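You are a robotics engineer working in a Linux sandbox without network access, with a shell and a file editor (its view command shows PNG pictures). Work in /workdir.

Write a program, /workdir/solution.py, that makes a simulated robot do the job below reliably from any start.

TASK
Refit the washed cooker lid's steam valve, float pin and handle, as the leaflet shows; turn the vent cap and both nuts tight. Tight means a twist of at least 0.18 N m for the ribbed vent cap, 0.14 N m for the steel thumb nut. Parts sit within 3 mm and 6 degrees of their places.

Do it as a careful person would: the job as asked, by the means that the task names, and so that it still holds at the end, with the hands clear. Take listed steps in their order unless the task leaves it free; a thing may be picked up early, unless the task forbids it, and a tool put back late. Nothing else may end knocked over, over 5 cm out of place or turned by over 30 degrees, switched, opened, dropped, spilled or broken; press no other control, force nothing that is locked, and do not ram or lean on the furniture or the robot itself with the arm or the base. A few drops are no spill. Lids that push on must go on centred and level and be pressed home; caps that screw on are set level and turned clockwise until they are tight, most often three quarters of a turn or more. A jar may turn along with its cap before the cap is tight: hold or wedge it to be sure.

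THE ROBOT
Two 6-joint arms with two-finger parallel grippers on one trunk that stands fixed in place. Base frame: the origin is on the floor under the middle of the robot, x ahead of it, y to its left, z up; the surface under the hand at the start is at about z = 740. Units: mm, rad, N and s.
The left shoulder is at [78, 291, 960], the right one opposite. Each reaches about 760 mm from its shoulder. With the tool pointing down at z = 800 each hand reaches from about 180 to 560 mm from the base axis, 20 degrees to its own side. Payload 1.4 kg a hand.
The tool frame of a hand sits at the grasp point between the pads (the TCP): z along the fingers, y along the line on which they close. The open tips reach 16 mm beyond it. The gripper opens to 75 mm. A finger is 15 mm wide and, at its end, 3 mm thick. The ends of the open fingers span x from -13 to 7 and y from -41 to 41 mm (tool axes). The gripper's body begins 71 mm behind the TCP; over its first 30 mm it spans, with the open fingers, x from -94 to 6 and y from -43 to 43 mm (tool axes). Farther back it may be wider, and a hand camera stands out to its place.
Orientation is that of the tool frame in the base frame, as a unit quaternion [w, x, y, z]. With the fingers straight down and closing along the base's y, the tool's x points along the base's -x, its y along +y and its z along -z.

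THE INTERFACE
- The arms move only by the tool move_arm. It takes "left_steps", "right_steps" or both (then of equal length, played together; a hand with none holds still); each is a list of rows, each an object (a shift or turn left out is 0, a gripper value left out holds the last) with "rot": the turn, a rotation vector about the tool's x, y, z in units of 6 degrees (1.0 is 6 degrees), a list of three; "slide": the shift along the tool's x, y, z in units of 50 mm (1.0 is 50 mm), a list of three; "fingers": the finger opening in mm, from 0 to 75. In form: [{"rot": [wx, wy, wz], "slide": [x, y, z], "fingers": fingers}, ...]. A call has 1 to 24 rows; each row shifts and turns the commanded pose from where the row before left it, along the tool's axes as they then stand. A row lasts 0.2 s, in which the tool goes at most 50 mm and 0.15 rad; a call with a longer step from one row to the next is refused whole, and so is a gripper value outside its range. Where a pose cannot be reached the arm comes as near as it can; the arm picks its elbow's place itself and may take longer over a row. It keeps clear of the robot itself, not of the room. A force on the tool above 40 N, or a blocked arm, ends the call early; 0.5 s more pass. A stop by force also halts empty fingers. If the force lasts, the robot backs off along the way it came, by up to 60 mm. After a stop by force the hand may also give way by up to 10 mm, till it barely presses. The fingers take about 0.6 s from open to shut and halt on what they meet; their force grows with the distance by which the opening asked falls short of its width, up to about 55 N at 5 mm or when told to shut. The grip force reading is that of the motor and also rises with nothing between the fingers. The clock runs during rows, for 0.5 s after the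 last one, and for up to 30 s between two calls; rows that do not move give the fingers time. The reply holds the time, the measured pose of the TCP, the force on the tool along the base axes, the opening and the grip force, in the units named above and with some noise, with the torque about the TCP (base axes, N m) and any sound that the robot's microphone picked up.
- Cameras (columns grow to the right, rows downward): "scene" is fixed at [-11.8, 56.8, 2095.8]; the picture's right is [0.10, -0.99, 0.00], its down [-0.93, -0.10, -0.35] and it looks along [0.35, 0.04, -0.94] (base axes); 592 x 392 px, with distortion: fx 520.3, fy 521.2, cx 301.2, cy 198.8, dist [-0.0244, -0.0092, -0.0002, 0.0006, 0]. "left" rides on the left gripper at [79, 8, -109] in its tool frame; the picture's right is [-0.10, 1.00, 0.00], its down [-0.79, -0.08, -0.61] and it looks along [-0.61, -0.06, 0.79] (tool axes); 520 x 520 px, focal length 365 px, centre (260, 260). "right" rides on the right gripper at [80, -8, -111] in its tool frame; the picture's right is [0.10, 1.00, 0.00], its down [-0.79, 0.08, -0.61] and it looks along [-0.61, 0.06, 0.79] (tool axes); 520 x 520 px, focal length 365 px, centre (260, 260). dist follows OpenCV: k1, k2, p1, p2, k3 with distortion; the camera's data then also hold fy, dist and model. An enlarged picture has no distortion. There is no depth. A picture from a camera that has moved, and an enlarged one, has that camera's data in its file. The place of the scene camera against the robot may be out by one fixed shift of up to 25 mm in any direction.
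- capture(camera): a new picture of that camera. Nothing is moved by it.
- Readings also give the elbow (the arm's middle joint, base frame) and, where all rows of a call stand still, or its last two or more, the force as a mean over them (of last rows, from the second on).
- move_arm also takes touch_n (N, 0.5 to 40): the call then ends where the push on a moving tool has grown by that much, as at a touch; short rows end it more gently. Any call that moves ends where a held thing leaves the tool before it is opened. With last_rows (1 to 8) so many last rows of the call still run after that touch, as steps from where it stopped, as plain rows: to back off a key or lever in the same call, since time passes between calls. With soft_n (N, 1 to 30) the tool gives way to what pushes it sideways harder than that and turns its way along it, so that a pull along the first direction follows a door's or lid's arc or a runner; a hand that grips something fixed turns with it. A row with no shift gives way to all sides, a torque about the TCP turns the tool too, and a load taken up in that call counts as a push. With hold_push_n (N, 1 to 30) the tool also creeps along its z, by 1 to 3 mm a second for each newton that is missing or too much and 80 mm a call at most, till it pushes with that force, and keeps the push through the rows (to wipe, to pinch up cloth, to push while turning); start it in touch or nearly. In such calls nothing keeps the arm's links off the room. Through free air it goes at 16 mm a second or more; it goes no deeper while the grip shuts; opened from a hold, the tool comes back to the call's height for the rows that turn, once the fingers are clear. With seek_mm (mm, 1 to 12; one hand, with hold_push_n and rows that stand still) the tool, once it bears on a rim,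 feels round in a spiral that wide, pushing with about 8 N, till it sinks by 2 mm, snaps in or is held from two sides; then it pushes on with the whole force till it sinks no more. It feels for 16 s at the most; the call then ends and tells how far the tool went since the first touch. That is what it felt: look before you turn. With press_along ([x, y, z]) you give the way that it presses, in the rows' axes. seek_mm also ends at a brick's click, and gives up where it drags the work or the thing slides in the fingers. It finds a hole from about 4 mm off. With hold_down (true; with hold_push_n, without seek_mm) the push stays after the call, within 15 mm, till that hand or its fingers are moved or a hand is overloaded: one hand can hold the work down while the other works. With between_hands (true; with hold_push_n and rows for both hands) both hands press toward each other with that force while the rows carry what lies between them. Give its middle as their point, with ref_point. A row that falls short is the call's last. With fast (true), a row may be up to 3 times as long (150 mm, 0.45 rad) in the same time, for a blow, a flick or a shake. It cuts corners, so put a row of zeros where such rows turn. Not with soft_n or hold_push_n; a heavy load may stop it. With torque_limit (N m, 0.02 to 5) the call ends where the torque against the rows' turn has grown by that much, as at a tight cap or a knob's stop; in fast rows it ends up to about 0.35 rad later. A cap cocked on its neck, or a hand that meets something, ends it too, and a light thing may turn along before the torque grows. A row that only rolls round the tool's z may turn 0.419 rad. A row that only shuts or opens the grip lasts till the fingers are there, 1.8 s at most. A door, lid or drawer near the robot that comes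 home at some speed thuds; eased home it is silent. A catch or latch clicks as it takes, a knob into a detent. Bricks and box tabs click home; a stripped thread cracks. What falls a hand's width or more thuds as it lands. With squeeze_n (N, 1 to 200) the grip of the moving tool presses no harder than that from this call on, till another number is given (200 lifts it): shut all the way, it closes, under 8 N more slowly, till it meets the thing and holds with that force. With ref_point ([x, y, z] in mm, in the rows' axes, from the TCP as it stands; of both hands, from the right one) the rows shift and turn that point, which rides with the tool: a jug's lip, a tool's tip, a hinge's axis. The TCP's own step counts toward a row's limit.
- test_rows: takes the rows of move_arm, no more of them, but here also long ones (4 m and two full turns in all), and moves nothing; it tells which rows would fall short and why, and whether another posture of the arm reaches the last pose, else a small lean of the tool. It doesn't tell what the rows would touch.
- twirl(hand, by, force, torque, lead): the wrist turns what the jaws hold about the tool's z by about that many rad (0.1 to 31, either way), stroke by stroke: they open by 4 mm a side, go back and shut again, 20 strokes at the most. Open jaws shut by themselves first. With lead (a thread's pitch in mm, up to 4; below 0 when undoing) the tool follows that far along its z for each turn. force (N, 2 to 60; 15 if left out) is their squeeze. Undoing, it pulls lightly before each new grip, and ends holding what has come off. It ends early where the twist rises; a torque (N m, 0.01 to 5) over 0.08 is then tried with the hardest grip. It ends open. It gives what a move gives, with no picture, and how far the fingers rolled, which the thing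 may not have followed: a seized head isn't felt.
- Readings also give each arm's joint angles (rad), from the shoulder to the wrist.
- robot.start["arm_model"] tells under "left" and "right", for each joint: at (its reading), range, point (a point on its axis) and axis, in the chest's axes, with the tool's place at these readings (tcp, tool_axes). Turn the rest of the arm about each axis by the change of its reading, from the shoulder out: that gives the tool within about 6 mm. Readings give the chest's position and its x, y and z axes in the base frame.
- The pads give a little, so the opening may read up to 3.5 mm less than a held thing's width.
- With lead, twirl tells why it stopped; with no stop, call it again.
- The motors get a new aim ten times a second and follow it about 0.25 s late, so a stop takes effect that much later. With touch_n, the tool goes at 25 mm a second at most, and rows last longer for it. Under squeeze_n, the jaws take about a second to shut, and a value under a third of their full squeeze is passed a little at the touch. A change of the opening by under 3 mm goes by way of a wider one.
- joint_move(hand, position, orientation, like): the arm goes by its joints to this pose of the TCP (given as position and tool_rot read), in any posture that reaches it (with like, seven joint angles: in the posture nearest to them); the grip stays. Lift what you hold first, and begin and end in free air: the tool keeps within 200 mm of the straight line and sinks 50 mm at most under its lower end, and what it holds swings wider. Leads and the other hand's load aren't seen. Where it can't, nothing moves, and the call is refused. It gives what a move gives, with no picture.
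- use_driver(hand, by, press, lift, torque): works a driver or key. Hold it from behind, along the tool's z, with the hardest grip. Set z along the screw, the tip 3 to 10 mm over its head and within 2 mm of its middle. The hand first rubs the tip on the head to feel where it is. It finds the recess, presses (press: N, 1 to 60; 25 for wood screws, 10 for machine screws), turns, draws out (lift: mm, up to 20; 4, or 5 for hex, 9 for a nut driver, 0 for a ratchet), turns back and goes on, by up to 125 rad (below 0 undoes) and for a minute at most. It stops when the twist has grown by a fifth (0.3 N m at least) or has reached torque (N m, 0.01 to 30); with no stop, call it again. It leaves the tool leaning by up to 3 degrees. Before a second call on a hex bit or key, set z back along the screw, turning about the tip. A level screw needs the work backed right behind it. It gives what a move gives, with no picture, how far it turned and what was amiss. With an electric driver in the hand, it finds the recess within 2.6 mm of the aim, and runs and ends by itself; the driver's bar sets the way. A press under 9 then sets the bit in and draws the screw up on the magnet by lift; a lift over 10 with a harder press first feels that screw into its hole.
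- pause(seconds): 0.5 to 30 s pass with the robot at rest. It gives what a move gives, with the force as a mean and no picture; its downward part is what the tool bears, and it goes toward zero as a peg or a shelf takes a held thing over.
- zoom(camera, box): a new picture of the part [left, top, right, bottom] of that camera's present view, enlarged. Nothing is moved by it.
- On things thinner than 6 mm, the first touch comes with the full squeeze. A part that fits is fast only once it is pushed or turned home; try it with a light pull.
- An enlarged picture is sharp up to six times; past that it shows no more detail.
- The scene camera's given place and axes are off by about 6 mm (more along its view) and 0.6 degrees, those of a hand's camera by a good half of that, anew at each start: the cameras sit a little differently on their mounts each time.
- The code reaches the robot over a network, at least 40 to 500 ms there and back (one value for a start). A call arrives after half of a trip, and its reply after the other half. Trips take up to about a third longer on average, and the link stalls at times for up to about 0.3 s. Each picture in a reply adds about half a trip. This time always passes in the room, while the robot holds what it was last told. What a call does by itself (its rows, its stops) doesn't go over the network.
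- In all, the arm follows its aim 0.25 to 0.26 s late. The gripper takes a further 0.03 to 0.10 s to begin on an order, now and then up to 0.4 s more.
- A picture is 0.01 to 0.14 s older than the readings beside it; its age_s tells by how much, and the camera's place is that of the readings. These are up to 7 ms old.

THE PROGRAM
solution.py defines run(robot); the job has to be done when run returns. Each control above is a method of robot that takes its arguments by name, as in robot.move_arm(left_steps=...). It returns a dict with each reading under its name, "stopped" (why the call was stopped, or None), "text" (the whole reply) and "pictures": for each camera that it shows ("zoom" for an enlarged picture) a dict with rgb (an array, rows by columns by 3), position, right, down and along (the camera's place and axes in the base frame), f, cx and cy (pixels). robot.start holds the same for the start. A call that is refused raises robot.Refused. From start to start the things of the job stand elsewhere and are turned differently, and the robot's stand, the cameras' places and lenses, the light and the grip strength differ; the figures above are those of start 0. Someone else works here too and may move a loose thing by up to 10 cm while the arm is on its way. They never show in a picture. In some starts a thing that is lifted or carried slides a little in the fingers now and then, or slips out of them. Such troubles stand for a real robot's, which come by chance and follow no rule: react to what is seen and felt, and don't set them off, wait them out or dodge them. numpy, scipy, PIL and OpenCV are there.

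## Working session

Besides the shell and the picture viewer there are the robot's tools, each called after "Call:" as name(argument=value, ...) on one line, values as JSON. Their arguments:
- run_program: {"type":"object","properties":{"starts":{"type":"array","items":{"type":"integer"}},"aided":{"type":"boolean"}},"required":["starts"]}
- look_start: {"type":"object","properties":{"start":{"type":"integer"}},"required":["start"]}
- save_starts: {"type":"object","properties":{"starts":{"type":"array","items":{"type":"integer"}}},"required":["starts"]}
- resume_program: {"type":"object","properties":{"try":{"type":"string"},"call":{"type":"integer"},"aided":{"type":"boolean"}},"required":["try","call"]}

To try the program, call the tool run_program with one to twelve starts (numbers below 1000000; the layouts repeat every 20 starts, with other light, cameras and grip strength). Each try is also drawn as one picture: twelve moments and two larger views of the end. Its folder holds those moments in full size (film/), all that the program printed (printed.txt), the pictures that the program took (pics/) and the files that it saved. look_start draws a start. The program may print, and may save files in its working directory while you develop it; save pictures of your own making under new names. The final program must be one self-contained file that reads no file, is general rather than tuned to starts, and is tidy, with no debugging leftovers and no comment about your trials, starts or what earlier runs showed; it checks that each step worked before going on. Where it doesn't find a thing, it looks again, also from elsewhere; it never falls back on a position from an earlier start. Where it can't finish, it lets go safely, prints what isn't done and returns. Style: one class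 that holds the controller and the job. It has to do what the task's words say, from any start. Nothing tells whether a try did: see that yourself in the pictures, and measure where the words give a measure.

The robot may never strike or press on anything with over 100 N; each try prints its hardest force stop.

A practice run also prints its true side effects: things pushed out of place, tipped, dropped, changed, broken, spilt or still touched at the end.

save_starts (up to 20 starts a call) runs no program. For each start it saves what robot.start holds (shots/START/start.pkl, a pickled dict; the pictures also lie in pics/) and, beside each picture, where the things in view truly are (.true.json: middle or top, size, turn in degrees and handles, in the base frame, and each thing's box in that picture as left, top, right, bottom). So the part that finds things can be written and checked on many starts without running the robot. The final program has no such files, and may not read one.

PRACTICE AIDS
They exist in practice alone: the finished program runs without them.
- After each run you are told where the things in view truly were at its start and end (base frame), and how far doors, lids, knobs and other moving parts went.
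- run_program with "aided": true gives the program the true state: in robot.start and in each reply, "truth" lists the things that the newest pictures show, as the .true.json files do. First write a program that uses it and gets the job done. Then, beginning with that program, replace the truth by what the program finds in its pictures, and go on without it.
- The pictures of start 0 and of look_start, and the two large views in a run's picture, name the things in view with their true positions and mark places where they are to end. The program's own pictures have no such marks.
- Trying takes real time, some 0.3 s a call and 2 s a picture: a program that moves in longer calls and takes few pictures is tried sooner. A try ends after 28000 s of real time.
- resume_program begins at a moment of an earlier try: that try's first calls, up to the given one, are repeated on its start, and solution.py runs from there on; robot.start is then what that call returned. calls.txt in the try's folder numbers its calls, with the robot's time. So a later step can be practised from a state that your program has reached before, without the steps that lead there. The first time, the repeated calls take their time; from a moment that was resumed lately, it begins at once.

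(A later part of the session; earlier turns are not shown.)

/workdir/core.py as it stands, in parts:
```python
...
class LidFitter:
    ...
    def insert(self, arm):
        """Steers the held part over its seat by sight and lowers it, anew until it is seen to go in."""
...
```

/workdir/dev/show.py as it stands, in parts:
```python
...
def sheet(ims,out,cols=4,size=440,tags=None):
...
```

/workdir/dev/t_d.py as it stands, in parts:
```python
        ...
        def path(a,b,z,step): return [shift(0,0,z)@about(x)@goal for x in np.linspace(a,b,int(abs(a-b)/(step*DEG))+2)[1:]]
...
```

```bash
cd /workdir; cat src/10_head.py src/20_arm.py
```

```text
"""Refits the steam valve, the float pin and the handle of a cooker lid.

Each arm calibrates itself on the lid with its hand camera. Parts are found and measured by fitting
their outlines to pictures, steered onto their places by sight, and checked after they are let go.
Poses are 4 x 4 matrices in the base frame; units are mm, rad, N and s.
"""
from contextlib import suppress
from types import SimpleNamespace as Record

import cv2
import numpy as np
from numpy.linalg import inv, norm
from scipy.optimize import least_squares
from scipy.spatial.distance import cdist
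from scipy.spatial.transform import Rotation

X, Y, Z = 0, 1, 2
DEG = np.pi / 180
BOX_EDGES = np.array([np.roll((0, a, b), axis) for axis in (X, Y, Z) for a in (1, -1) for b in (1, -1)])


def unit(v):
    return v / np.maximum(norm(v, axis=-1, keepdims=True), 1e-9)


def spin(axis, angle):
    """The turn about X, Y or Z; an array of angles gives an array of turns."""
    i, j = (axis + 1) % 3, (axis + 2) % 3
    pose = np.tile(np.eye(4), np.shape(angle) + (1, 1))
    pose[..., i, i] = pose[..., j, j] = np.cos(angle)
    pose[..., j, i], pose[..., i, j] = np.sin(angle), -np.sin(angle)
    return pose


def turns(axis, first, end, step):
    """The turns about an axis from first up to end, in steps; all in degrees."""
    return spin(axis, np.arange(first, end, step) * DEG)


def shift(x, y, z):
    pose = np.tile(np.eye(4), np.broadcast(x, y, z).shape + (1, 1))
    pose[..., X, 3], pose[..., Y, 3], pose[..., Z, 3] = x, y, z
    return pose


def frame(axes, origin):
    pose = shift(*origin)
    pose[:3, :3] = axes
    return pose


def apply(pose, points):
    """Carries rows of points by a pose, or by each of an array of poses."""
    return np.atleast_2d(points) @ np.swapaxes(pose[..., :3, :3], -1, -2) + pose[..., None, :3, 3]


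def nudge(pose, step):
    """Turns a pose about its origin by the rotation vector step[:3] and shifts it by step[3:]."""
    return frame(cv2.Rodrigues(np.array(step[:3], float))[0] @ pose[:3, :3], pose[:3, 3] + step[3:])


def offset(pose, goal):
    """The step that nudges pose onto goal."""
    turn = Rotation.from_matrix(goal[..., :3, :3] @ np.swapaxes(pose[..., :3, :3], -1, -2)).as_rotvec()
    return np.concatenate([turn, goal[..., :3, 3] - pose[..., :3, 3]], axis=-1)


def lean(pose):
    """The angle between a pose's z axis and the vertical."""
    return np.arccos(np.clip(pose[..., Z, Z], -1, 1))


def grid(*axes):
    return [a.ravel() for a in np.meshgrid(*axes, indexing='ij')]


def arc(x, y, z, radius, start=0.0, end=2 * np.pi, pieces=48):
    a = np.linspace(start, end, pieces + 1)
    return np.column_stack([x + radius * np.cos(a), y + radius * np.sin(a), np.full(len(a), z)])


def block(low, high, bevel=0.0):
    """A box with its edges along the axes, rounded off with the radius bevel."""
    return Record(pose=shift(*np.add(low, high) / 2), half=np.abs(np.subtract(high, low)) / 2, bevel=bevel, round=False)


def drum(x, y, radius, bottom, top):
    """An upright cylinder."""
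    return Record(pose=shift(x, y, (bottom + top) / 2), half=np.array([radius, (top - bottom) / 2]), round=True)


def hull_points(solids):
    """Points on the rims and corners of these solids."""
    points = []
    for solid in solids:
        if solid.round:
            points += [apply(solid.pose, arc(0, 0, end * solid.half[1], solid.half[0], pieces=24)) for end in (1, -1)]
        else:
            points.append(apply(solid.pose, np.column_stack(grid(*[(-half, half) for half in solid.half]))))
    return np.vstack(points)


def figure(lathes=(), lines=(), blocks=(), ball=0.0):
    """What a thing looks like: turned bodies, weighted edge lines, boxes, a ball.

    A lathe is (x, y, profile), with rows (radius, z, weight of that rim, weight of the flank above).
    """
    lines, turned = [(np.array(line, float), weight) for line, weight in lines], []
    for x, y, profile in lathes:
        profile = np.array(profile, float)
        floor = profile[:, 1].min() - 0.5
        section = np.zeros((int(np.ptp(profile[:, 1]) * 10) + 11, int(profile[:, 0].max() * 10) + 16), np.uint8)
        corners = np.column_stack([np.where(profile[:, 0] > 0, profile[:, 0] + 1, 0), profile[:, 1] - floor])
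        cv2.fillPoly(section, [np.round(corners * 10).astype(np.int32)], 1)
        section = cv2.erode(section, np.ones((5, 5), np.uint8))[:, 10:] > 0
        turned.append(Record(origin=np.array([x, y, 0.0]), profile=profile, floor=floor, section=section))
        lines += [(arc(x, y, z, radius), weight) for radius, z, weight, _ in profile if weight]
    return Record(lathes=turned, lines=lines, blocks=blocks, ball=ball)


class Setback(Exception):
    """A step did not go as planned."""


class LidFitter:
    """The controller and the job."""

    def __init__(self, robot):
        self.robot = robot
        self.reply = robot.start
        self.random = np.random.default_rng(0)
        self.lid = self.lost_at = self.current = None
        self.parts, self.setbacks = part_list(), 0
        self.arms = [Record(name=name, side=side, base=shift(60, 300 * side, robot.start['chest position'][Z]),
                            errors=np.zeros(18), eye_error=np.eye(4), sightings=[], calibrated=False,
                            joints=np.zeros(6), sag=np.zeros(6), missed=[], held=None, hold=None)
                     for name, side in SIDE.items()]
        self.worker = self.arms[0]
        self.take(robot.start)
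        for arm in self.arms:
            picture = robot.start['pictures'][arm.name]
            arm.aim, arm.mount = arm.read, inv(arm.read) @ self.camera_pose(picture)
            arm.lens = Record(f=picture['f'], centre=np.array([picture['cx'], picture['cy']]), size=len(picture['rgb']))

    # Kinematics. The readings are off by the arm's errors; poses are true ones unless named otherwise.

    @staticmethod
    def forward(arm, joints):
        """The tool's pose at these joint angles, for an arm without errors."""
        swing, shoulder, elbow, pitch, yaw, roll = np.moveaxis(joints, -1, 0)
        return (arm.base @ spin(Z, -arm.side * swing) @ shift(20, 0, 0) @ spin(Y, shoulder) @ shift(0, 0, UPPER_ARM)
                @ spin(Y, elbow - np.pi / 2) @ shift(*FOREARM) @ spin(Y, pitch) @ shift(WRIST_LINK, 0, 0)
                @ spin(Z, arm.side * (yaw - np.pi / 2)) @ spin(X, -arm.side * roll) @ spin(Y, np.pi / 2)
                @ shift(*WRIST_TO_TCP))

    @staticmethod
    def inverse(arm, pose, least_bend=0.0):
        """The joint angles for this pose of the tool, or as near to it as the elbow's least bend allows."""
        wrist = inv(arm.base) @ pose @ inv(shift(*WRIST_TO_TCP)) @ spin(Y, -np.pi / 2)
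        swing = np.arctan2(wrist[..., Y, 3], wrist[..., X, 3])
        wrist = spin(Z, -swing) @ wrist
        slope = np.arctan2(-wrist[..., Z, X], wrist[..., X, X])
        yaw = np.arcsin(np.clip(wrist[..., Y, X], -1, 1))
        roll = np.arctan2(-wrist[..., Y, Z], wrist[..., Y, Y])
        out = wrist[..., X, 3] - 20 - WRIST_LINK * np.cos(slope)
        up = wrist[..., Z, 3] + WRIST_LINK * np.sin(slope)
        fore = norm(FOREARM)
        stretch = (out ** 2 + up ** 2 - UPPER_ARM ** 2 - fore ** 2) / (2 * UPPER_ARM * fore)
        bend = np.arccos(np.clip(stretch, -1, np.cos(least_bend)))
        shoulder = np.arctan2(out, up) - np.arctan2(fore * np.sin(bend), UPPER_ARM + fore * np.cos(bend))
        elbow = bend + STRAIGHT
        return np.stack([-arm.side * swing, shoulder, elbow, slope - shoulder - elbow + np.pi / 2,
                         np.pi / 2 + arm.side * yaw, -arm.side * roll], axis=-1)

    def true_pose(self, arm, joints, errors=None):
        """Where the tool truly is when the joints read like this."""
        errors = arm.errors if errors is None else errors
        return (nudge(arm.base, errors[12:]) @ inv(arm.base) @ self.forward(arm, joints + errors[:6])
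                @ nudge(np.eye(4), errors[6:12]))

    def joints_for(self, arm, pose, least_bend=0.0):
        """What the joints read when the tool truly is at this pose."""
        ideal = arm.base @ inv(nudge(arm.base, arm.errors[12:])) @ pose @ inv(nudge(np.eye(4), arm.errors[6:12]))
        return self.inverse(arm, ideal, least_bend) - arm.errors[:6]

    def tool(self, arm):
        return self.true_pose(arm, arm.joints)

    def drift(self, arm):
        """How far the places that this arm measures lie from the robot's own."""
        return (self.true_pose(arm, AHEAD) - self.forward(arm, AHEAD))[:3, 3]

    def within_reach(self, arm, poses):
        """The joint readings for these poses, drawn in till the elbow keeps its least bend, as read and in truth."""
        drift = self.drift(arm)
        nearest = self.forward(arm, self.inverse(arm, shift(*-drift) @ poses, LEAST_BEND))
        return self.joints_for(arm, shift(*drift) @ nearest, LEAST_BEND)

    def leeway(self, arm, poses):
        """How far the joints stay from their stops, the elbow from being straight, the hand from the other arm."""
        joints = np.array([self.joints_for(arm, poses), self.inverse(arm, shift(*-self.drift(arm)) @ poses)])
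        room = np.minimum(joints - JOINT_LOW, JOINT_HIGH - joints).min(axis=0)
        room[..., 2] -= 0.25
        return np.minimum(room.min(axis=-1) - 0.06, (arm.side * poses[..., Y, 3] + 260) / 400)

    @staticmethod
    def pointing(heading, tilt):
        """The tool with its fingers level, pointing down and by tilt toward the heading."""
        return spin(Z, heading) @ spin(Y, np.pi - tilt)

    @staticmethod
    def backed(tools, way):
        """The tool drawn back by that way, as nearly straight up as the plane of its fingers allows."""
        up = (0, 0, 1) - tools[..., Z, Y, None] * tools[..., :3, Y] - 0.2 * tools[..., :3, Z]
        return shift(*np.moveaxis(way * unit(up), -1, 0)) @ tools

    @staticmethod
    def bearing(arm, point):
        return np.arctan2(point[..., Y] - arm.base[Y, 3], point[..., X] - arm.base[X, 3])

    # Motion.

    def take(self, reply):
        self.reply = reply
        for arm in self.arms:
            w, x, y, z = reply[f'{arm.name}_tool_rot']
            arm.read = frame(Rotation.from_quat([x, y, z, w]).as_matrix(), reply[f'{arm.name}_position'])
            motors = self.inverse(arm, arm.read)
            arm.joints = np.clip(arm.joints, motors - GEAR_PLAY, motors + GEAR_PLAY)
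            arm.opening = reply[f'{arm.name}_opening']

    def send(self, arm, aims, fingers=None, rest=2, **options):
        """Leads the commanded pose through these aims, a row each. Returns why it stopped, if it did."""
        aims = list(aims) or [arm.aim]
        aims += aims[-1:] * rest
        for first in range(0, len(aims), 24):
            path = np.array([arm.aim, *aims[first:first + 24]])
            rows = [{'rot': (step[:3] / (6 * DEG)).tolist(), 'slide': (step[3:] / 50).tolist()}
                    for step in offset(np.eye(4), inv(path[:-1]) @ path[1:])]
            if fingers is not None and first == 0:
                rows[0]['fingers'] = float(np.clip(fingers, 0, OPEN))
            self.take(self.robot.move_arm(**{f'{arm.name}_steps': rows}, **options))
            arm.aim = arm.read if self.reply['stopped'] else path[-1]
            if self.reply['stopped']:
                return self.reply['stopped']
        return None

    def reaim(self, arm):
        """Gives the commanded pose outright, since rows are steps whose small errors add up."""
        orientation = np.roll(Rotation.from_matrix(arm.aim[:3, :3]).as_quat(), 1).tolist()
        with suppress(self.robot.Refused):
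            self.take(self.robot.joint_move(hand=arm.name, position=arm.aim[:3, 3].tolist(), orientation=orientation,
                                            like=list(self.reply[f'{arm.name}_joint angles'])))

    def grip(self, arm, opening, **options):
        return self.send(arm, [], opening, **options)

    @staticmethod
    def lengths(steps):
        """How long these steps are; a row takes one of up to 50."""
        return np.maximum(norm(steps[:, 3:], axis=1), 335 * norm(steps[:, :3], axis=1))

    def paced(self, poses, pace):
        """Picks the ends of rows from a finely drawn path, slower at both its ends."""
        way = np.r_[0, np.cumsum(self.lengths(offset(poses[:-1], poses[1:])))]
        rows = int(np.ceil(way[-1] / pace)) + 2
        strides = np.minimum(np.minimum(np.arange(rows), np.arange(rows)[::-1]) + 1, 2)
        return poses[np.minimum(np.searchsorted(way, np.cumsum(strides) / strides.sum() * way[-1]), len(way) - 1)]

    def travel(self, arm, goal, fingers=None):
        """Takes the hand through free air to a pose, in an arch no higher than the things below call for."""
        start, end = self.inverse(arm, arm.aim), self.within_reach(arm, goal)
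        share = np.linspace(0, 1, 601)[:, None]
        across = np.clip(1.3 * share - 0.15, 0, 1)
        arch = np.minimum(1, 4 * np.minimum(share, 1 - share)) * [0, -1, 0, 1, 0, 0]
        opening = max(arm.opening, fingers or 0)
        for height in (0, 0.04, 0.08, 0.12, 0.17, 0.23, 0.3, 0.4):
            path = np.clip(start + across * (end - start) + height * arch, JOINT_LOW, JOINT_HIGH)
            room = self.clearance(self.true_pose(arm, path[::10]), opening, arm.held, arm.hold)
            if room.min() > min(12, room[0] - 1, room[-1] - 1):
                break
        stopped = self.send(arm, self.paced(self.forward(arm, path), 28 if arm.held else 42), fingers, rest=3)
        if stopped:
            raise Setback(f'the {arm.name} arm was stopped on its way: {stopped}')
        self.settle(arm)

    def settle(self, arm):
        self.reaim(arm)
        for _ in range(5):
            before = arm.read
            self.take(self.robot.pause(seconds=0.5))
            if norm(offset(before, arm.read)[3:]) < 0.6:
                return

    def follow(self, arm, poses, fingers=None, rest=1, **options):
        """Leads the tool through these poses, each joint by as much more as friction holds it back.

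        A nearly straight elbow moves slowly, since its friction then reads as a large force.
        """
        joints = self.within_reach(arm, np.array(poses))
        steps = np.diff(joints, axis=0, prepend=arm.joints[None])
        lead = FRICTION_LAG * np.clip(steps / 0.002, -1, 1)
        aims = np.vstack([self.inverse(arm, arm.aim), joints + arm.sag + lead])
        ends = self.forward(arm, aims)
        bends = np.maximum(np.minimum(aims[:-1, 2], aims[1:, 2]) - STRAIGHT, LEAST_BEND)
        for_tool, for_elbow = self.lengths(offset(ends[:-1], ends[1:])) / 45, np.diff(aims[:, 2]) / (0.15 * bends)
        counts = np.maximum(for_tool, np.abs(for_elbow)).astype(int) + 2
        rows = np.vstack([np.linspace(one, other, count)[1:] for one, other, count in zip(aims, aims[1:], counts)])
        stopped = self.send(arm, self.forward(arm, rows), fingers, rest, **options)
        if stopped and 'torque grew' not in stopped:
            raise Setback(f'the {arm.name} hand was stopped: {stopped}')
        return stopped

    def glide(self, arm, goal, pace=7.0, **options):
        """Takes the tool straight to the goal."""
        start = self.tool(arm)
        step = offset(start, goal)
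        rows = int(max(norm(step[3:]), 200 * norm(step[:3])) / pace) + 1
        return self.follow(arm, [nudge(start, step * (k + 1) / rows) for k in range(rows)], **options)

    def steer(self, arm, goal, across, up, tries=4):
        """Brings the tool through free air to within these distances of the goal, learning how the joints sag."""
        self.reaim(arm)
        for attempt in range(1, tries + 3):
            self.glide(arm, goal)
            miss = offset(self.tool(arm), goal)
            lack = self.joints_for(arm, goal) - arm.joints
            self.log('   steer', miss / self.spread(1, 1), 'sag', arm.sag * 1e3)
            if norm(miss[3:]) < 6:
                arm.sag = np.clip(arm.sag + 0.4 * np.clip(lack, -0.008, 0.008), -0.025, 0.025)
            else:
                arm.sag = arm.sag / 2
            if norm(miss[3:5]) < across and abs(miss[5]) < up or attempt >= tries and norm(miss[3:]) < 2 + 1.5 * up:
                return
        if norm(miss[3:]) > 3 + 2 * up:
            arm.sag = np.zeros(6)
            arm.missed.append(self.joints_for(arm, goal))
            raise Setback(f'the {arm.name} hand falls short of its goal')

    def call_on(self, arm):
        """Clears the way for this arm by parking the other."""
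        for other in self.arms:
            if other is not arm:
                self.park(other)
        self.worker = arm

    def park(self, arm):
        if np.abs(arm.joints - PARKED).max() > 0.1:
            self.travel(arm, self.true_pose(arm, PARKED))
```

```bash
cd /workdir; cat src/40_room.py src/45_search.py src/50_plan.py
```

```text
    # The room, as solids to keep clear of.

    def grounds(self):
        """What things lie on: the table, the board, and the lid with its mat and cleats. Each comes with its pose."""
        table, board = TABLE_Z - PLATE_Z, BOARD_Z - PLATE_Z
        work = [block((*BOARD[0], table), (*BOARD[1], board)), block((*-MAT, table), (*MAT, board + 4)),
                block((-98, -34, table), (98, 34, -6)), block((-34, -123, table), (34, 123, -6)),
                block((*-PLATE, table), (*PLATE, 0))]
        return ([(np.eye(4), block((-500, -2000, 0), (2000, 2000, TABLE_Z)))]
                + [(self.lid, solid) for solid in work if self.lid is not None])

    def things(self, leave_out=None):
        """What stands up from the ground: the robot's trunk, the leaflet, the lid's fittings, the parts."""
        leaflet = block((0, -150, 0), (20, 410, 350))
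        leaflet.pose = shift(200, 0, TABLE_Z - PLATE_Z) @ spin(Y, 37 * DEG) @ leaflet.pose
        work = [leaflet, drum(*NECK, 21.5, 0, 16), drum(*GUIDE, 9.5, 0, 13)] + [drum(*at, 3, 0, 18) for at in STUDS]
        work += [drum(x, y, 12, BOARD_Z - PLATE_Z, BOARD_Z - PLATE_Z + height) for x, y, height in HOLDERS]
        return ([(np.eye(4), solid) for solid in TRUNK]
                + [(self.lid, solid) for solid in work if self.lid is not None]
                + [(part.pose, solid) for part in self.parts for solid in part.solids
                   if part.pose is not None and part is not leave_out])

    def missing(self):
        return [part for part in self.parts if part.pose is None and all(arm.held is not part for arm in self.arms)]

    @staticmethod
    def distances(points, solids):
        """From each point to the nearest of the solids; below 0 inside one."""
        flat = np.ascontiguousarray(points.reshape(-1, 3).T, np.float32)
        nearest, low, high = np.full(flat.shape[1], 105, np.float32), flat.min(axis=1), flat.max(axis=1)
        for pose, solid in solids:
            pose, half = (pose @ solid.pose).astype(np.float32), solid.half.astype(np.float32)
            if norm(np.clip(pose[:3, 3], low, high) - pose[:3, 3]) < norm(half) + 50:
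                local = np.abs(pose[:3, :3].T @ (flat - pose[:3, 3:]))
                beyond = (np.array([norm(local[:2], axis=0), local[Z]]) if solid.round else local) - half[:, None]
                nearest = np.minimum(nearest, norm(np.maximum(beyond, 0), axis=0) + np.minimum(beyond.max(axis=0), 0))
        return nearest.reshape(points.shape[:-1])

    def clearance(self, poses, opening, part=None, hold=None, gap=0.0):
        """The room round the hand at each pose. The part is no obstacle; with a hold, it rides along."""
        points = gripper_points(opening, gap)
        if hold is not None:
            points = np.vstack([points, np.pad(apply(hold, part.points[::3]), ((0, 0), (0, 1)))])
        solids = self.grounds() + self.things(part)
        if self.missing():
            solids.append((np.eye(4), block((-500, -2000, 0), (2000, 2000, BOARD_Z + 45))))
        batches = [self.distances(apply(poses[k:k + 150], points[:, :3]), solids) for k in range(0, len(poses), 150)]
        return (np.vstack(batches) - points[:, 3]).min(axis=1)

    def ground_under(self, points):
        """The height of the table, board or lid at these places."""
        local = apply(inv(self.lid), points)[:, :2]
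        on_board = ((local > BOARD[0]) & (local < BOARD[1])).all(axis=1)
        return np.select([(np.abs(local) < PLATE).all(axis=1), (np.abs(local) < MAT).all(axis=1), on_board],
                         [PLATE_Z, BOARD_Z + 4, BOARD_Z], TABLE_Z)

    @staticmethod
    def resting(part, attitudes, x, y, ground):
        """The part in these attitudes, with its middle over (x, y) and its lowest point on the ground."""
        middle, lowest = apply(attitudes, part.middle)[..., 0, :], apply(attitudes, part.points)[..., Z].min(axis=-1)
        return shift(x - middle[..., X], y - middle[..., Y], ground - lowest) @ attitudes

    def vantages(self, arm, point, distance, headings, tilts, cants=0.0):
        """Poses from which the camera sees the point at that distance, beyond the fingertips."""
        spot = apply(arm.eye_error @ arm.mount, np.multiply.outer(distance, unit(np.array([0, -0.33, 1])))).squeeze()
        return (shift(*point.T) @ self.pointing(self.bearing(arm, point) + headings, tilts) @ spin(X, cants)
                @ shift(*-spot.T))

    # Calibration.

    def find_lid(self, arm):
        """Looks over the table for the lid, which from then on gives the measure for all places."""
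        for x, y, tilt in ((530, 0, 15), (620, 0, 25), (440, 0, 10), (530, 200, 15), (530, -200, 15), (530, 0, 30)):
            self.travel(arm, self.vantages(arm, np.array([x, y, PLATE_Z]), 370, 0.0, tilt * DEG), OPEN)
            view = self.look(arm)
            fit = self.locate_lid(view, shift(x, y, PLATE_Z), self.spread((5, 5, 6), 45), 70, 250)
            if fit:
                errors = self.fit_errors(arm, [self.sighting(view, fit)], lid_known=False)
                seen = self.true_pose(arm, view.joints, errors) @ inv(view.tool) @ fit.pose
                self.lid = shift(seen[X, 3], seen[Y, 3], PLATE_Z)
                arm.sightings.append(self.sighting(view, fit))
                arm.errors = self.fit_errors(arm, arm.sightings)
                return
        raise Setback('the lid is not to be seen')

    def locate_lid(self, view, guess, spread, tries, reach=None):
        """A good fit of the lid, or None. A middling one is tried again, as the rim can pass for the plate's edge."""
        fit = self.locate(view, LID, [guess], spread, tries, reach=reach, keep=4)
        for _ in range(2):
            if fit.score < 0.72:
                again = self.locate(view, LID, [fit.pose], self.spread(3, 30), 60, reach=35, keep=4)
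                fit = max(fit, again, key=lambda fit: fit.evidence)
        fit = self.refine([(view, LID)], fit.pose, fit.pose, self.spread(8, 100), reaches=(5, 3, 2, 2))
        return fit if fit.score > 0.6 and fit.marks > 80 else None

    def sighting(self, view, fit):
        """What a fit of the lid tells about the arm, weighted by the fit's and the arm's scatter."""
        lever = np.eye(6)
        lever[3:, :3] = np.cross(fit.pose[:3, 3] - view.tool[:3, 3], np.eye(3))
        scatter = inv(fit.certainty) + lever @ np.diag(self.spread(0.12, 0.5) ** 2) @ lever.T
        return Record(joints=view.joints, lid=inv(view.pose) @ fit.pose, weight=inv(np.linalg.cholesky(scatter)))

    def misfit(self, arm, sightings, errors, lid_known=True):
        joints, lids, weights = (np.array([getattr(s, key) for s in sightings]) for key in ('joints', 'lid', 'weight'))
        seen = self.true_pose(arm, joints, errors) @ arm.eye_error @ arm.mount @ lids
        lid = self.lid if lid_known else shift(seen[0, X, 3], seen[0, Y, 3], PLATE_Z)
        return np.einsum('nij,nj->ni', weights, offset(lid, seen))

    def fit_errors(self, arm, sightings, lid_known=True):
        def misses(scaled):
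            miss = self.misfit(arm, sightings, scaled * ARM_SPREAD, lid_known).ravel()
            return np.r_[miss / (1 + (miss / 4) ** 2) ** 0.25, scaled]
        return least_squares(misses, arm.errors / ARM_SPREAD).x * ARM_SPREAD

    def calibrate(self, arm):
        """Learns the arm's errors from views of the lid, and the camera's seat from views of the fingers."""
        arm.sightings, arm.errors = [], np.zeros(18)
        self.call_on(arm)
        if not any(other.calibrated for other in self.arms):
            self.find_lid(arm)
        views = []
        for attempt in range(18):
            known = len(arm.sightings)
            self.travel(arm, self.fresh_vantage(arm, [view.joints for view in views]), (OPEN, OPEN, 24)[attempt % 3])
            views.append(self.look(arm))
            degrees, mm, tries = (1, 6, 10) if known > 2 else (2, 12, 30) if known else (4, 30, 70)
            fit = self.locate_lid(views[-1], self.lid, self.spread(degrees, mm), tries)
            if fit:
                arm.sightings.append(self.sighting(views[-1], fit))
                arm.errors = self.fit_errors(arm, arm.sightings)
            agreeing = norm(self.misfit(arm, arm.sightings, arm.errors), axis=1) < 5 if arm.sightings else []
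            if sum(agreeing) >= 8:
                arm.sightings = [sighting for sighting, good in zip(arm.sightings, agreeing) if good]
                self.fit_fingers(arm, views)
                arm.errors = self.fit_errors(arm, arm.sightings)
                return
        raise Setback(f'the {arm.name} arm could not be calibrated')

    def fresh_vantage(self, arm, earlier):
        """A view of the lid in a posture unlike the earlier ones; nearer and bolder once the arm is known."""
        bold = min(1.0, (len(arm.sightings) + 0.5) / 3)
        headings, tilts, cants = self.random.uniform((-70, -25, -20), (70, 22, 20), (200, 3)).T * bold * DEG
        poses = self.vantages(arm, self.lid[:3, 3], 350 - 70 * bold, headings, tilts + 18 * DEG, cants)
        fitness = np.minimum(self.leeway(arm, poses) - 0.1, (self.clearance(poses, OPEN) - 30) / 100)
        weights = np.array([1, 1, 1, 1, 1.5, 0.6])
        novelty = cdist(self.joints_for(arm, poses) * weights, earlier * weights).min(axis=1) if earlier else 0
        return poses[np.argmax(novelty + 20 * np.minimum(fitness, 0))]

    def fit_fingers(self, arm, views):
        views = views + [self.look(arm, apply(self.tool(arm), (0, 0, 0)), arm.opening + 30)]
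        sights = [(Record(**{**vars(view), 'pose': arm.mount, 'mask': None}), finger_figure(view.opening))
                  for view in views]
        spread = self.spread(0.5, 3)
        starts = [self.locate(view, shape, [np.eye(4)], spread, 6) for view, shape in sights[:4]]
        fit = self.refine(sights, max(starts, key=lambda start: start.score).pose, np.eye(4), spread,
                          reaches=(8, 5, 3, 2, 2))
        if fit.score < 0.35:
            raise Setback(f'the {arm.name} fingers are not to be made out')
        arm.eye_error = inv(fit.pose)

    def centre_on_robot(self):
        """Shifts all places so that they agree with the robot's own as well as can be."""
        away = np.mean([self.drift(arm)[:2] for arm in self.arms], axis=0)
        self.lid = shift(*-away, 0) @ self.lid
        for arm in self.arms:
            arm.errors[15:17] -= away

    # Finding the parts.

    def search(self):
        """Looks over the table view by view, first round where a part was lost, until none is missing."""
        near, right = self.lid[:2, 3] + TABLE_CORNER + 20
        x, y = grid(np.arange(max(near, 200), self.lid[X, 3] + 196, 20), np.arange(right, self.lid[Y, 3] + 641, 20))
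        cells = np.column_stack([x, y, np.zeros(len(x))])
        cells[:, Z] = self.ground_under(cells)
        weights, examined = np.where(x < 260, 0.15, 1), np.zeros((0, 3))
        if self.lost_at is not None:
            weights = 0.01 * weights + 1 / (1 + (norm(cells[:, :2] - self.lost_at[:2], axis=1) / 70) ** 4)
        for count in range(30):
            arm, pose = self.next_view(cells, weights)
            self.call_on(arm)
            self.travel(arm, pose, OPEN)
            view = self.look(arm)
            fading = np.where(self.covered(view.pose, cells), 0.1, 1)
            for spot in self.blobs(self.masked(view), 0.33 if count < 12 else 0.2):
                away = norm(cells - spot, axis=1)
                on_lid = self.lost_at is None and count < 12 and self.distances(spot[None], self.grounds()[2:])[0] < 9
                worn = (norm(examined - spot, axis=1) < 12).sum() > 1 + count // 10
                if on_lid or worn or away.min() > 20 or not self.shown(self.masked(view), spot):
                    continue
                whole = self.shown(view, spot + arc(0, 0, 0, 20)) > 0.9
                examined = np.vstack([examined, spot]) if whole else examined
                if not (whole and self.identify(arm, view, spot)):
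                    fading[away < 60] = np.maximum(fading[away < 60], 0.5)
                if not self.missing():
                    return
            weights *= fading
        names = ', '.join(part.name for part in self.missing())
        for part in self.parts:
            part.pose = part.pose if self.on_seat(part) else None
        self.setbacks += 8
        raise Setback(f'not to be found: {names}')

    def masked(self, view):
        """The view without the small things that are known."""
        hulls = [apply(pose, hull_points([solid])) for pose, solid in self.things() if solid.half.max() < 50]
        hulls = [hull for hull in hulls if apply(inv(view.pose), hull)[:, Z].min() > 20]
        return Record(**{**vars(view), 'mask': view.mask | self.silhouette(view, hulls, 1)})

    @staticmethod
    def covered(cameras, cells):
        """Which cells a camera sees well, clear of the fingers."""
        seen = apply(inv(cameras), cells)
        across, down = np.abs(seen[..., X]) / np.maximum(seen[..., Z], 1), seen[..., Y] / np.maximum(seen[..., Z], 1)
        steep = cameras[..., None, Z, 3] - cells[:, Z] > 0.62 * norm(seen, axis=-1)
        framed = (across < 0.55) & (down > -0.57) & (down < np.where(across < 0.13, 0.03, -0.2))
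        return framed & steep & (seen[..., Z] < 400)

    def next_view(self, cells, weights):
        """The hand and its pose from which the most weight of cells is seen."""
        options = []
        for arm in self.arms:
            targets = cells[self.random.choice(len(cells), 700, p=weights / weights.sum())]
            distances, headings, tilts = self.random.uniform((250, -70, -35), (370, 70, 40), (700, 3)).T
            poses = self.vantages(arm, targets, distances, headings * DEG, tilts * DEG)
            able = (self.leeway(arm, poses) > 0.08) & (self.clearance(poses, OPEN) > 30)
            gains = able * (self.covered(poses @ arm.eye_error @ arm.mount, cells) @ weights)
            options.append((gains.max() * (1 if arm is self.worker else 0.3), arm, poses[gains.argmax()]))
        return max(options, key=lambda option: option[0])[1:]

    def blobs(self, view, least):
        """The places in view where edges run all ways, as they do on small things; the clearest first."""
        free = ~cv2.dilate(view.mask.astype(np.uint8), np.ones((9, 9), np.uint8)).astype(bool)
        energy = 0
        for scale, blur in ((1, 5), (2, 6)):
            directions = self.gradients(view, scale).directions * free[::scale, ::scale, None]
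            jumble = (cv2.GaussianBlur(norm(directions, axis=2), (0, 0), blur)
                      - norm(cv2.GaussianBlur(directions, (0, 0), blur), axis=2))
            energy = energy + cv2.resize(jumble, free.shape) / 2
        peaks = np.argwhere((energy == cv2.dilate(energy, np.ones((25, 25), np.uint8))) & (energy > least))
        peaks = peaks[((peaks > 12) & (peaks < len(free) - 12)).all(axis=1)]
        for row, column in sorted(peaks, key=lambda peak: -energy[tuple(peak)]):
            ray = view.pose[:3, :3] @ unit(np.r_[(column, row) - view.centre, view.f])
            way = view.pose[:3, 3] + np.arange(100, 500, 2)[:, None] * ray
            near = self.distances(way, self.grounds()) < 7
            if near.any() and ray[Z] < -0.55:
                yield way[near.argmax()]

    def identify(self, arm, wide, spot):
        """Looks closely at a spot and tells if a part lies there. A missing one gets that pose.

        What was taken for another part within it is missing again.
        """
        finds = self.matches(wide, self.look(arm, spot, 130), spot)
        if not finds:
            return False
        _, part, pose = max(finds, key=lambda find: find[0])
        if part.pose is None:
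            solids = [(pose, solid) for solid in part.solids]
            for other in self.parts:
                if other.pose is not None and self.distances(apply(other.pose, other.middle), solids)[0] < 2:
                    other.pose = None
            part.pose = pose
            self.log('FOUND', part.name, apply(pose, part.middle)[0], np.round(lean(pose) / DEG))
        return True

    def matches(self, wide, close, spot):
        """The kinds of loose part that fit what is seen at the spot, each with its evidence and pose."""
        kinds = {part.kind: part for part in [part for part in self.parts if not self.on_seat(part)] + self.missing()}
        red, shade = self.tint(wide, close, [spot + arc(0, 0, 0, 14)])
        likely, finds = {'red': red > 0.03, 'black': shade < 1.6, 'steel': red < 0.4}, []
        for part in (part for part in kinds.values() if likely[part.colour]):
            bare, spread = close if part.round else wide, self.spread(10, 12)
            view = self.masked(bare)
            guesses = self.guesses(part, view, spot, 0)
            fit = self.locate(view, part.shape, guesses, spread, reach=part.radius + 5, keep=3)
            if fit.score > 0.28 * part.clarity:
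                guesses = self.guesses(part, view, apply(fit.pose, part.middle)[0], part.radius + 10)
                fit = self.locate(view, part.shape, guesses, spread, reach=0.3 * part.radius + 2, keep=5)
            red, shade = self.tint(wide, view, [apply(fit.pose, hull_points([solid])) for solid in part.solids])
            if part.colour != ('red' if red > 0.2 else 'black' if shade < 1.05 else 'steel'):
                continue
            fit = fit if part.shape.ball else self.polish(view, part, fit)
            pose, points = self.grounded(part, view, fit.pose), apply(fit.pose, part.points)
            shown = self.shown(bare, points) > 0.7 and self.shown(view, points) > 0.5
            self.log('  kind', part.name, round(fit.score, 2), round(fit.marks), pose is not None, np.round((red, shade, shown), 2), np.round(lean(fit.pose) / DEG), apply(fit.pose, part.middle)[0]) if fit.score > 0.4 else 0
            if fit.score > 0.68 * part.clarity and shown and pose is not None:
                if self.distances(apply(pose, part.middle), self.things())[0] > 4:
                    finds.append((fit.evidence / view.f, part, pose))
        return finds

    def guesses(self, part, view, spot, around):
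        """The part in all its attitudes, with its middle in line with the spot, on each level found around there."""
        levels = np.unique(self.ground_under(spot + arc(0, 0, 0, around, pieces=8)))
        poses = np.vstack([self.resting(part, part.attitudes, *spot[:2], level) for level in levels])
        ray = (spot - view.pose[:3, 3]) / (spot[Z] - view.pose[Z, 3])
        return shift(*np.outer((1, 1, 0) * ray, apply(poses, part.middle)[:, 0, Z] - spot[Z])) @ poses

    def shown(self, view, points):
        """The share of these points that the picture shows."""
        columns, rows = np.clip(self.pixels(view, points) + 1, 0, len(view.rgb) + 1).astype(int).T
        return 1 - np.pad(view.mask, 1, constant_values=True)[rows, columns].mean()

    def tint(self, wide, view, hulls):
        """Within these hulls of points: the share of red, and how light the darker pixels are next to the fingers."""
        red, green, _ = view.rgb[self.silhouette(view, hulls, 1) & ~view.mask].T + 10.0
        black = np.median(wide.rgb[wide.mask, 1]) + 10
        return ((red > 1.6 * green).mean(), np.percentile(green, 20) / black) if len(red) else (0.0, 0.0)

    def grounded(self, part, view, pose):
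        """Slides a fitted pose along the line of sight onto the ground; None if that lies far off."""
        pose = self.levelled(pose)
        points, ray = apply(pose, part.points), unit(apply(pose, part.middle)[0] - view.pose[:3, 3])
        slides = [(level - points[:, Z].min()) / ray[Z] for level in np.unique(self.ground_under(points))]
        slide = min(slides, key=abs)
        return shift(*slide * ray) @ pose if abs(slide) < 14 else None

    @staticmethod
    def levelled(pose):
        """The pose without its slant, if that is slight."""
        return nudge(pose, np.r_[np.cross(pose[:3, Z], (0, 0, 1)), 0, 0, 0]) if lean(pose) < 3.5 * DEG else pose

    def lose(self, part, place, why):
        part.pose, self.lost_at = None, place[:3, 3]
        raise Setback(f'the {part.name} {why}')

    # Planning: which hand takes a part how, and whether it must be set down on the way.

    def ratings(self, arm, part, tools, widths, gap, least=0.7):
        """How well the hand can come to these poses and grip there, its fingers open by a gap on each side.

        Postures that the arm has fallen short of count less.
        """
        leeway, room = np.full((2, *tools.shape[:-2]), -np.inf)
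        down = tools[..., Z, Z] < -0.25
        leeway[down] = np.minimum(self.leeway(arm, tools[down]), self.leeway(arm, shift(0, 0, 35) @ tools[down]) + 0.05)
        for width in np.unique(widths):
            able = (leeway > 0) & (widths == width)
            room[able] = np.inf
            for back, shut in ((0, gap), (25, 0)):
                if able.any():
                    left = self.clearance(self.backed(tools[able], back), width + 2 * gap, part, gap=shut)
                    room[able] = np.minimum(room[able], left)
                    able &= room > least
        rating = 1.2 * np.sqrt(np.clip(leeway / 0.25, 0, 1)) + np.minimum(room, 3) / 3 - 2.2
        rating -= 3 * np.maximum(tools[..., Z, Z] + 0.62, 0)
        joints = self.joints_for(arm, tools)
        for posture in arm.missed:
            rating -= np.exp(-(norm(joints - posture, axis=-1) / 0.25) ** 2)
        return np.where(room > least, rating - 0.15 * np.abs(joints[..., 5]), -np.inf)

    def station(self, part, poses, costs, gap=4):
        """Poses of the part that serve alike, with each hand's best one and its rating for each grasp."""
        tools = poses @ part.grasps[:, None]
        ratings = np.array([self.ratings(arm, part, tools, part.widths[:, None], gap) for arm in self.arms]) - costs
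        return Record(poses=poses, costs=costs, best=ratings.argmax(axis=2), rating=ratings.max(axis=2))

    def departure(self, part, pose):
        """The station where the part is taken up; a tight fit of the open fingers counts less."""
        wide, narrow = (self.station(part, pose @ part.likenesses, cost, gap) for gap, cost in ((7, 0), (4, 0.6)))
        roomy = wide.rating > narrow.rating
        return Record(poses=wide.poses, best=np.where(roomy, wide.best, narrow.best), gap=np.where(roomy, 7, 4),
                      rating=np.maximum(wide.rating, narrow.rating))

    def landings(self, part, attitude, spot):
        """The poses from which the part comes to rest in this attitude when let go, and the cost of their slant."""
        attitudes = (attitude @ part.likenesses[:, None] @ part.leans).reshape(-1, 4, 4)
        return self.resting(part, attitudes, *spot), 2 * np.tile(lean(part.leans), len(part.likenesses))

    def seatings(self, part):
        """The poses in which the hand may leave the part on its seat, and the cost of their slant."""
        turned = (part.likenesses[:, None] @ part.slants).reshape(-1, 4, 4)
        return (shift(0, 0, max(1, part.rest - 2)) @ self.lid @ part.seat @ turned,
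                12 * np.tile(lean(part.slants), len(part.likenesses)))

    def link(self, part, start, end):
        """The best move of the part from one station to another."""
        values = start.rating + end.rating + part.merits
        hand, grasp = best = np.unravel_index(values.argmax(), values.shape)
        likeness = part.likenesses[start.best[best]]
        return Record(value=values[best], arm=self.arms[hand], width=part.widths[grasp], gap=start.gap[best], end=end,
                      likeness=likeness, grasp=likeness @ part.grasps[grasp], final=False)

    def free_spots(self, part, count):
        """Flat, free places near the robot where the part can be set down."""
        x, y = grid(np.arange(320, 620, 20), np.arange(-360, 440, 20))
        size = np.hypot(*part.points[:, :2].T).max()
        spots = np.column_stack([x, y, np.zeros(len(x))])
        spots[:, Z] = self.ground_under(spots)
        around = spots[:, None] + arc(0, 0, 0, size + 12, pieces=12)
        flat = (self.ground_under(around.reshape(-1, 3)).reshape(len(spots), -1) == spots[:, 2:]).all(axis=1)
        flat &= (around[..., :2] > self.lid[:2, 3] + TABLE_CORNER).all(axis=(1, 2))
        room = self.distances(spots + (0, 0, 8), self.things(part) + self.grounds()[2:]) - size
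        costs = np.hypot(x - 365, 0.3 * y) + 4 * np.maximum(45 - room, 0) + 1e4 * (~flat | (room < 12))
        chosen = []
        for _ in range(count):
            chosen.append(spots[costs.argmin()])
            costs = costs + 1e3 * (norm(spots - chosen[-1], axis=1) < 130)
        return chosen

    def plan(self, part):
        """The first move on the best way of the part to its seat."""
        start = self.departure(part, part.pose)
        seat = self.station(part, *self.seatings(part))
        direct = self.link(part, start, seat)
        direct.final = True
        if direct.value > -2.3:
            return direct
        attitudes = turns(Z, 0, 1 if part.round else 180, 30)
        if part.round and lean(part.pose) > 45 * DEG:
            attitudes = np.vstack([attitudes, turns(Z, 0, 360, 30) @ spin(Y, np.pi / 2)])
        spots = self.free_spots(part, 3 if len(attitudes) < 7 else 2)
        stops = [(attitude, spot) for spot in spots for attitude in attitudes]
        arrivals = [self.station(part, *self.landings(part, *stop)) for stop in stops]
        departures = [self.departure(part, self.resting(part, attitude, *spot)) for attitude, spot in stops]
        onward = np.array([self.link(part, departure, seat).value for departure in departures])
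        between = np.array([[self.link(part, departure, arrival).value for arrival in arrivals]
                            for departure in departures])
        for _ in range(3):
            onward = np.maximum(onward, (between + onward).max(axis=1) - 1)
        moves = [self.link(part, start, arrival) for arrival in arrivals]
        values = [move.value + rest - 1 for move, rest in zip(moves, onward)]
        if max(values) > direct.value:
            return moves[int(np.argmax(values))]
        if not np.isfinite(direct.value):
            self.lose(part, part.pose, 'lies where no hand can take it')
        return direct
```

```bash
cd /workdir; cat dev/show.py; cat runs/040_start206/printed.txt; ls runs/040_start206/pics | grep png | awk -F_ '$1>=225 && $1<=305' | tr '\n' ' '; echo; sed -n 235,285p runs/040_start206/calls.txt | cut -c1-200
```

```text
import sys,pickle,glob,cv2,numpy as np,re
def sheet(ims,out,cols=4,size=440,tags=None):
    T=[]
    for k,im in enumerate(ims):
        s=size/max(im.shape[:2]);im=cv2.resize(np.ascontiguousarray(im),None,fx=s,fy=s,interpolation=cv2.INTER_AREA if s<1 else cv2.INTER_CUBIC)
        t=np.zeros((size,size,3),np.uint8);t[:im.shape[0],:im.shape[1]]=im[:size,:size]
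        if tags: cv2.putText(t,str(tags[k]),(3,14),0,.45,(0,0,0),3);cv2.putText(t,str(tags[k]),(3,14),0,.45,(255,255,0),1)
        T.append(t)
    while len(T)%cols: T.append(T[0]*0)
    M=np.vstack([np.hstack(T[i:i+cols]) for i in range(0,len(T),cols)])
    cv2.imwrite(out,M[:,:,::-1])
def load(run): return pickle.load(open(glob.glob(f'/workdir/runs/{run}'+('' if 'start' in run else '*')+'/shots.pkl')[0],'rb'))
if __name__=='__main__':
    S=[(i,s) for i,s in enumerate(load(sys.argv[1])) if re.search(sys.argv[2],s['tag'])]
    sheet([s['rgb'] for i,s in S],'/tmp/a.png',int(sys.argv[3]),int(sys.argv[4]),[f"{i} {s['tag']}" for i,s in S])
Setback: the valve ball is not to be seen on the lid
Setback: not to be found: valve ball
Setback: the valve ball lies where no hand can take it
Setback: not to be found: valve ball
Setback: not to be found: valve ball
Done: the sealing ring, 1.0 mm and 0.2 degrees off
Done: the valve body, 0.7 mm and 0.1 degrees off
Not done: the valve ball
Not done: the vent cap
Not done: the float pin
Not done: the handle
Not done: the left nut
Not done: the right nut
228_zoom.png 231_zoom.png 240_zoom.png 244_left.png 245_zoom.png 254_left.png 255_zoom.png 258_left.png 259_zoom.png 261_left.png 262_zoom.png 275_left.png 276_zoom.png 285_left.png 286_zoom.png 294_left.png 296_left.png 298_left.png 299_zoom.png 302_zoom.png 
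235 451.4 s pause
236 452.8 s pause
237 454.2 s pause
238 454.6 s capture
239 455.2 s zoom
240 459.9 s move_arm
241 461.0 s joint_move
242 462.5 s pause
243 463.9 s pause
244 465.3 s pause
245 466.7 s pause
246 468.1 s pause
247 468.6 s capture
248 469.2 s zoom
249 474.9 s move_arm
250 476.9 s joint_move
251 478.3 s pause
252 479.7 s pause
253 481.1 s pause
254 482.5 s pause
255 483.9 s pause
256 484.3 s capture
257 486.1 s pause
258 486.5 s capture
259 488.4 s pause
260 488.8 s capture
261 489.4 s zoom
262 491.2 s pause
263 491.7 s zoom
264 497.1 s move_arm
265 498.2 s joint_move
266 499.6 s pause
267 501.0 s pause
268 502.5 s pause
269 503.8 s pause
270 504.3 s capture
271 505.0 s zoom
272 506.3 s zoom
273 508.2 s zoom
274 510.1 s zoom
275 512.4 s zoom
276 517.1 s move_arm
277 518.8 s joint_move
278 520.1 s pause
279 521.5 s pause
280 523.0 s pause
281 524.4 s pause
282 525.8 s pause
283 526.3 s capture
284 527.0 s zoom
285 528.8 s pause
```

```bash
cd /workdir; cat > dev/pp.py <<'E'
import sys,glob,cv2,os
sys.path.insert(0,'/workdir/dev')
from show import sheet
run,a,b=sys.argv[1],int(sys.argv[2]),int(sys.argv[3])
cols=int(sys.argv[4]) if len(sys.argv)>4 else 4; size=int(sys.argv[5]) if len(sys.argv)>5 else 400
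pat=sys.argv[6] if len(sys.argv)>6 else ''
fs=[f for f in glob.glob(f'/workdir/runs/{run}/pics/*.png') if a<=int(os.path.basename(f).split('_')[0])<=b and pat in f]
fs.sort(key=lambda f:int(os.path.basename(f).split('_')[0]))
print(len(fs))
sheet([cv2.imread(f)[:,:,::-1] for f in fs[:30]],'/tmp/a.png',cols,size,[os.path.basename(f)[:-4] for f in fs[:30]])
E
python3 dev/pp.py 040_start206 225 302 5 320; head -3 runs/040_start206/calls.txt; ls runs/040_start206 runs/040_start206/film
```

```text
20
1 2.8 s move_arm
2 3.9 s joint_move
3 5.3 s pause
runs/040_start206:
calls.txt
film
film.png
pics
printed.txt
solution.py

runs/040_start206/film:
00_0s.png
01_60s.png
02_165s.png
03_270s.png
04_420s.png
05_651s.png
06_992s.png
07_1231s.png
08_1525s.png
09_1879s.png
10_2569s.png
11_2950s.png
```

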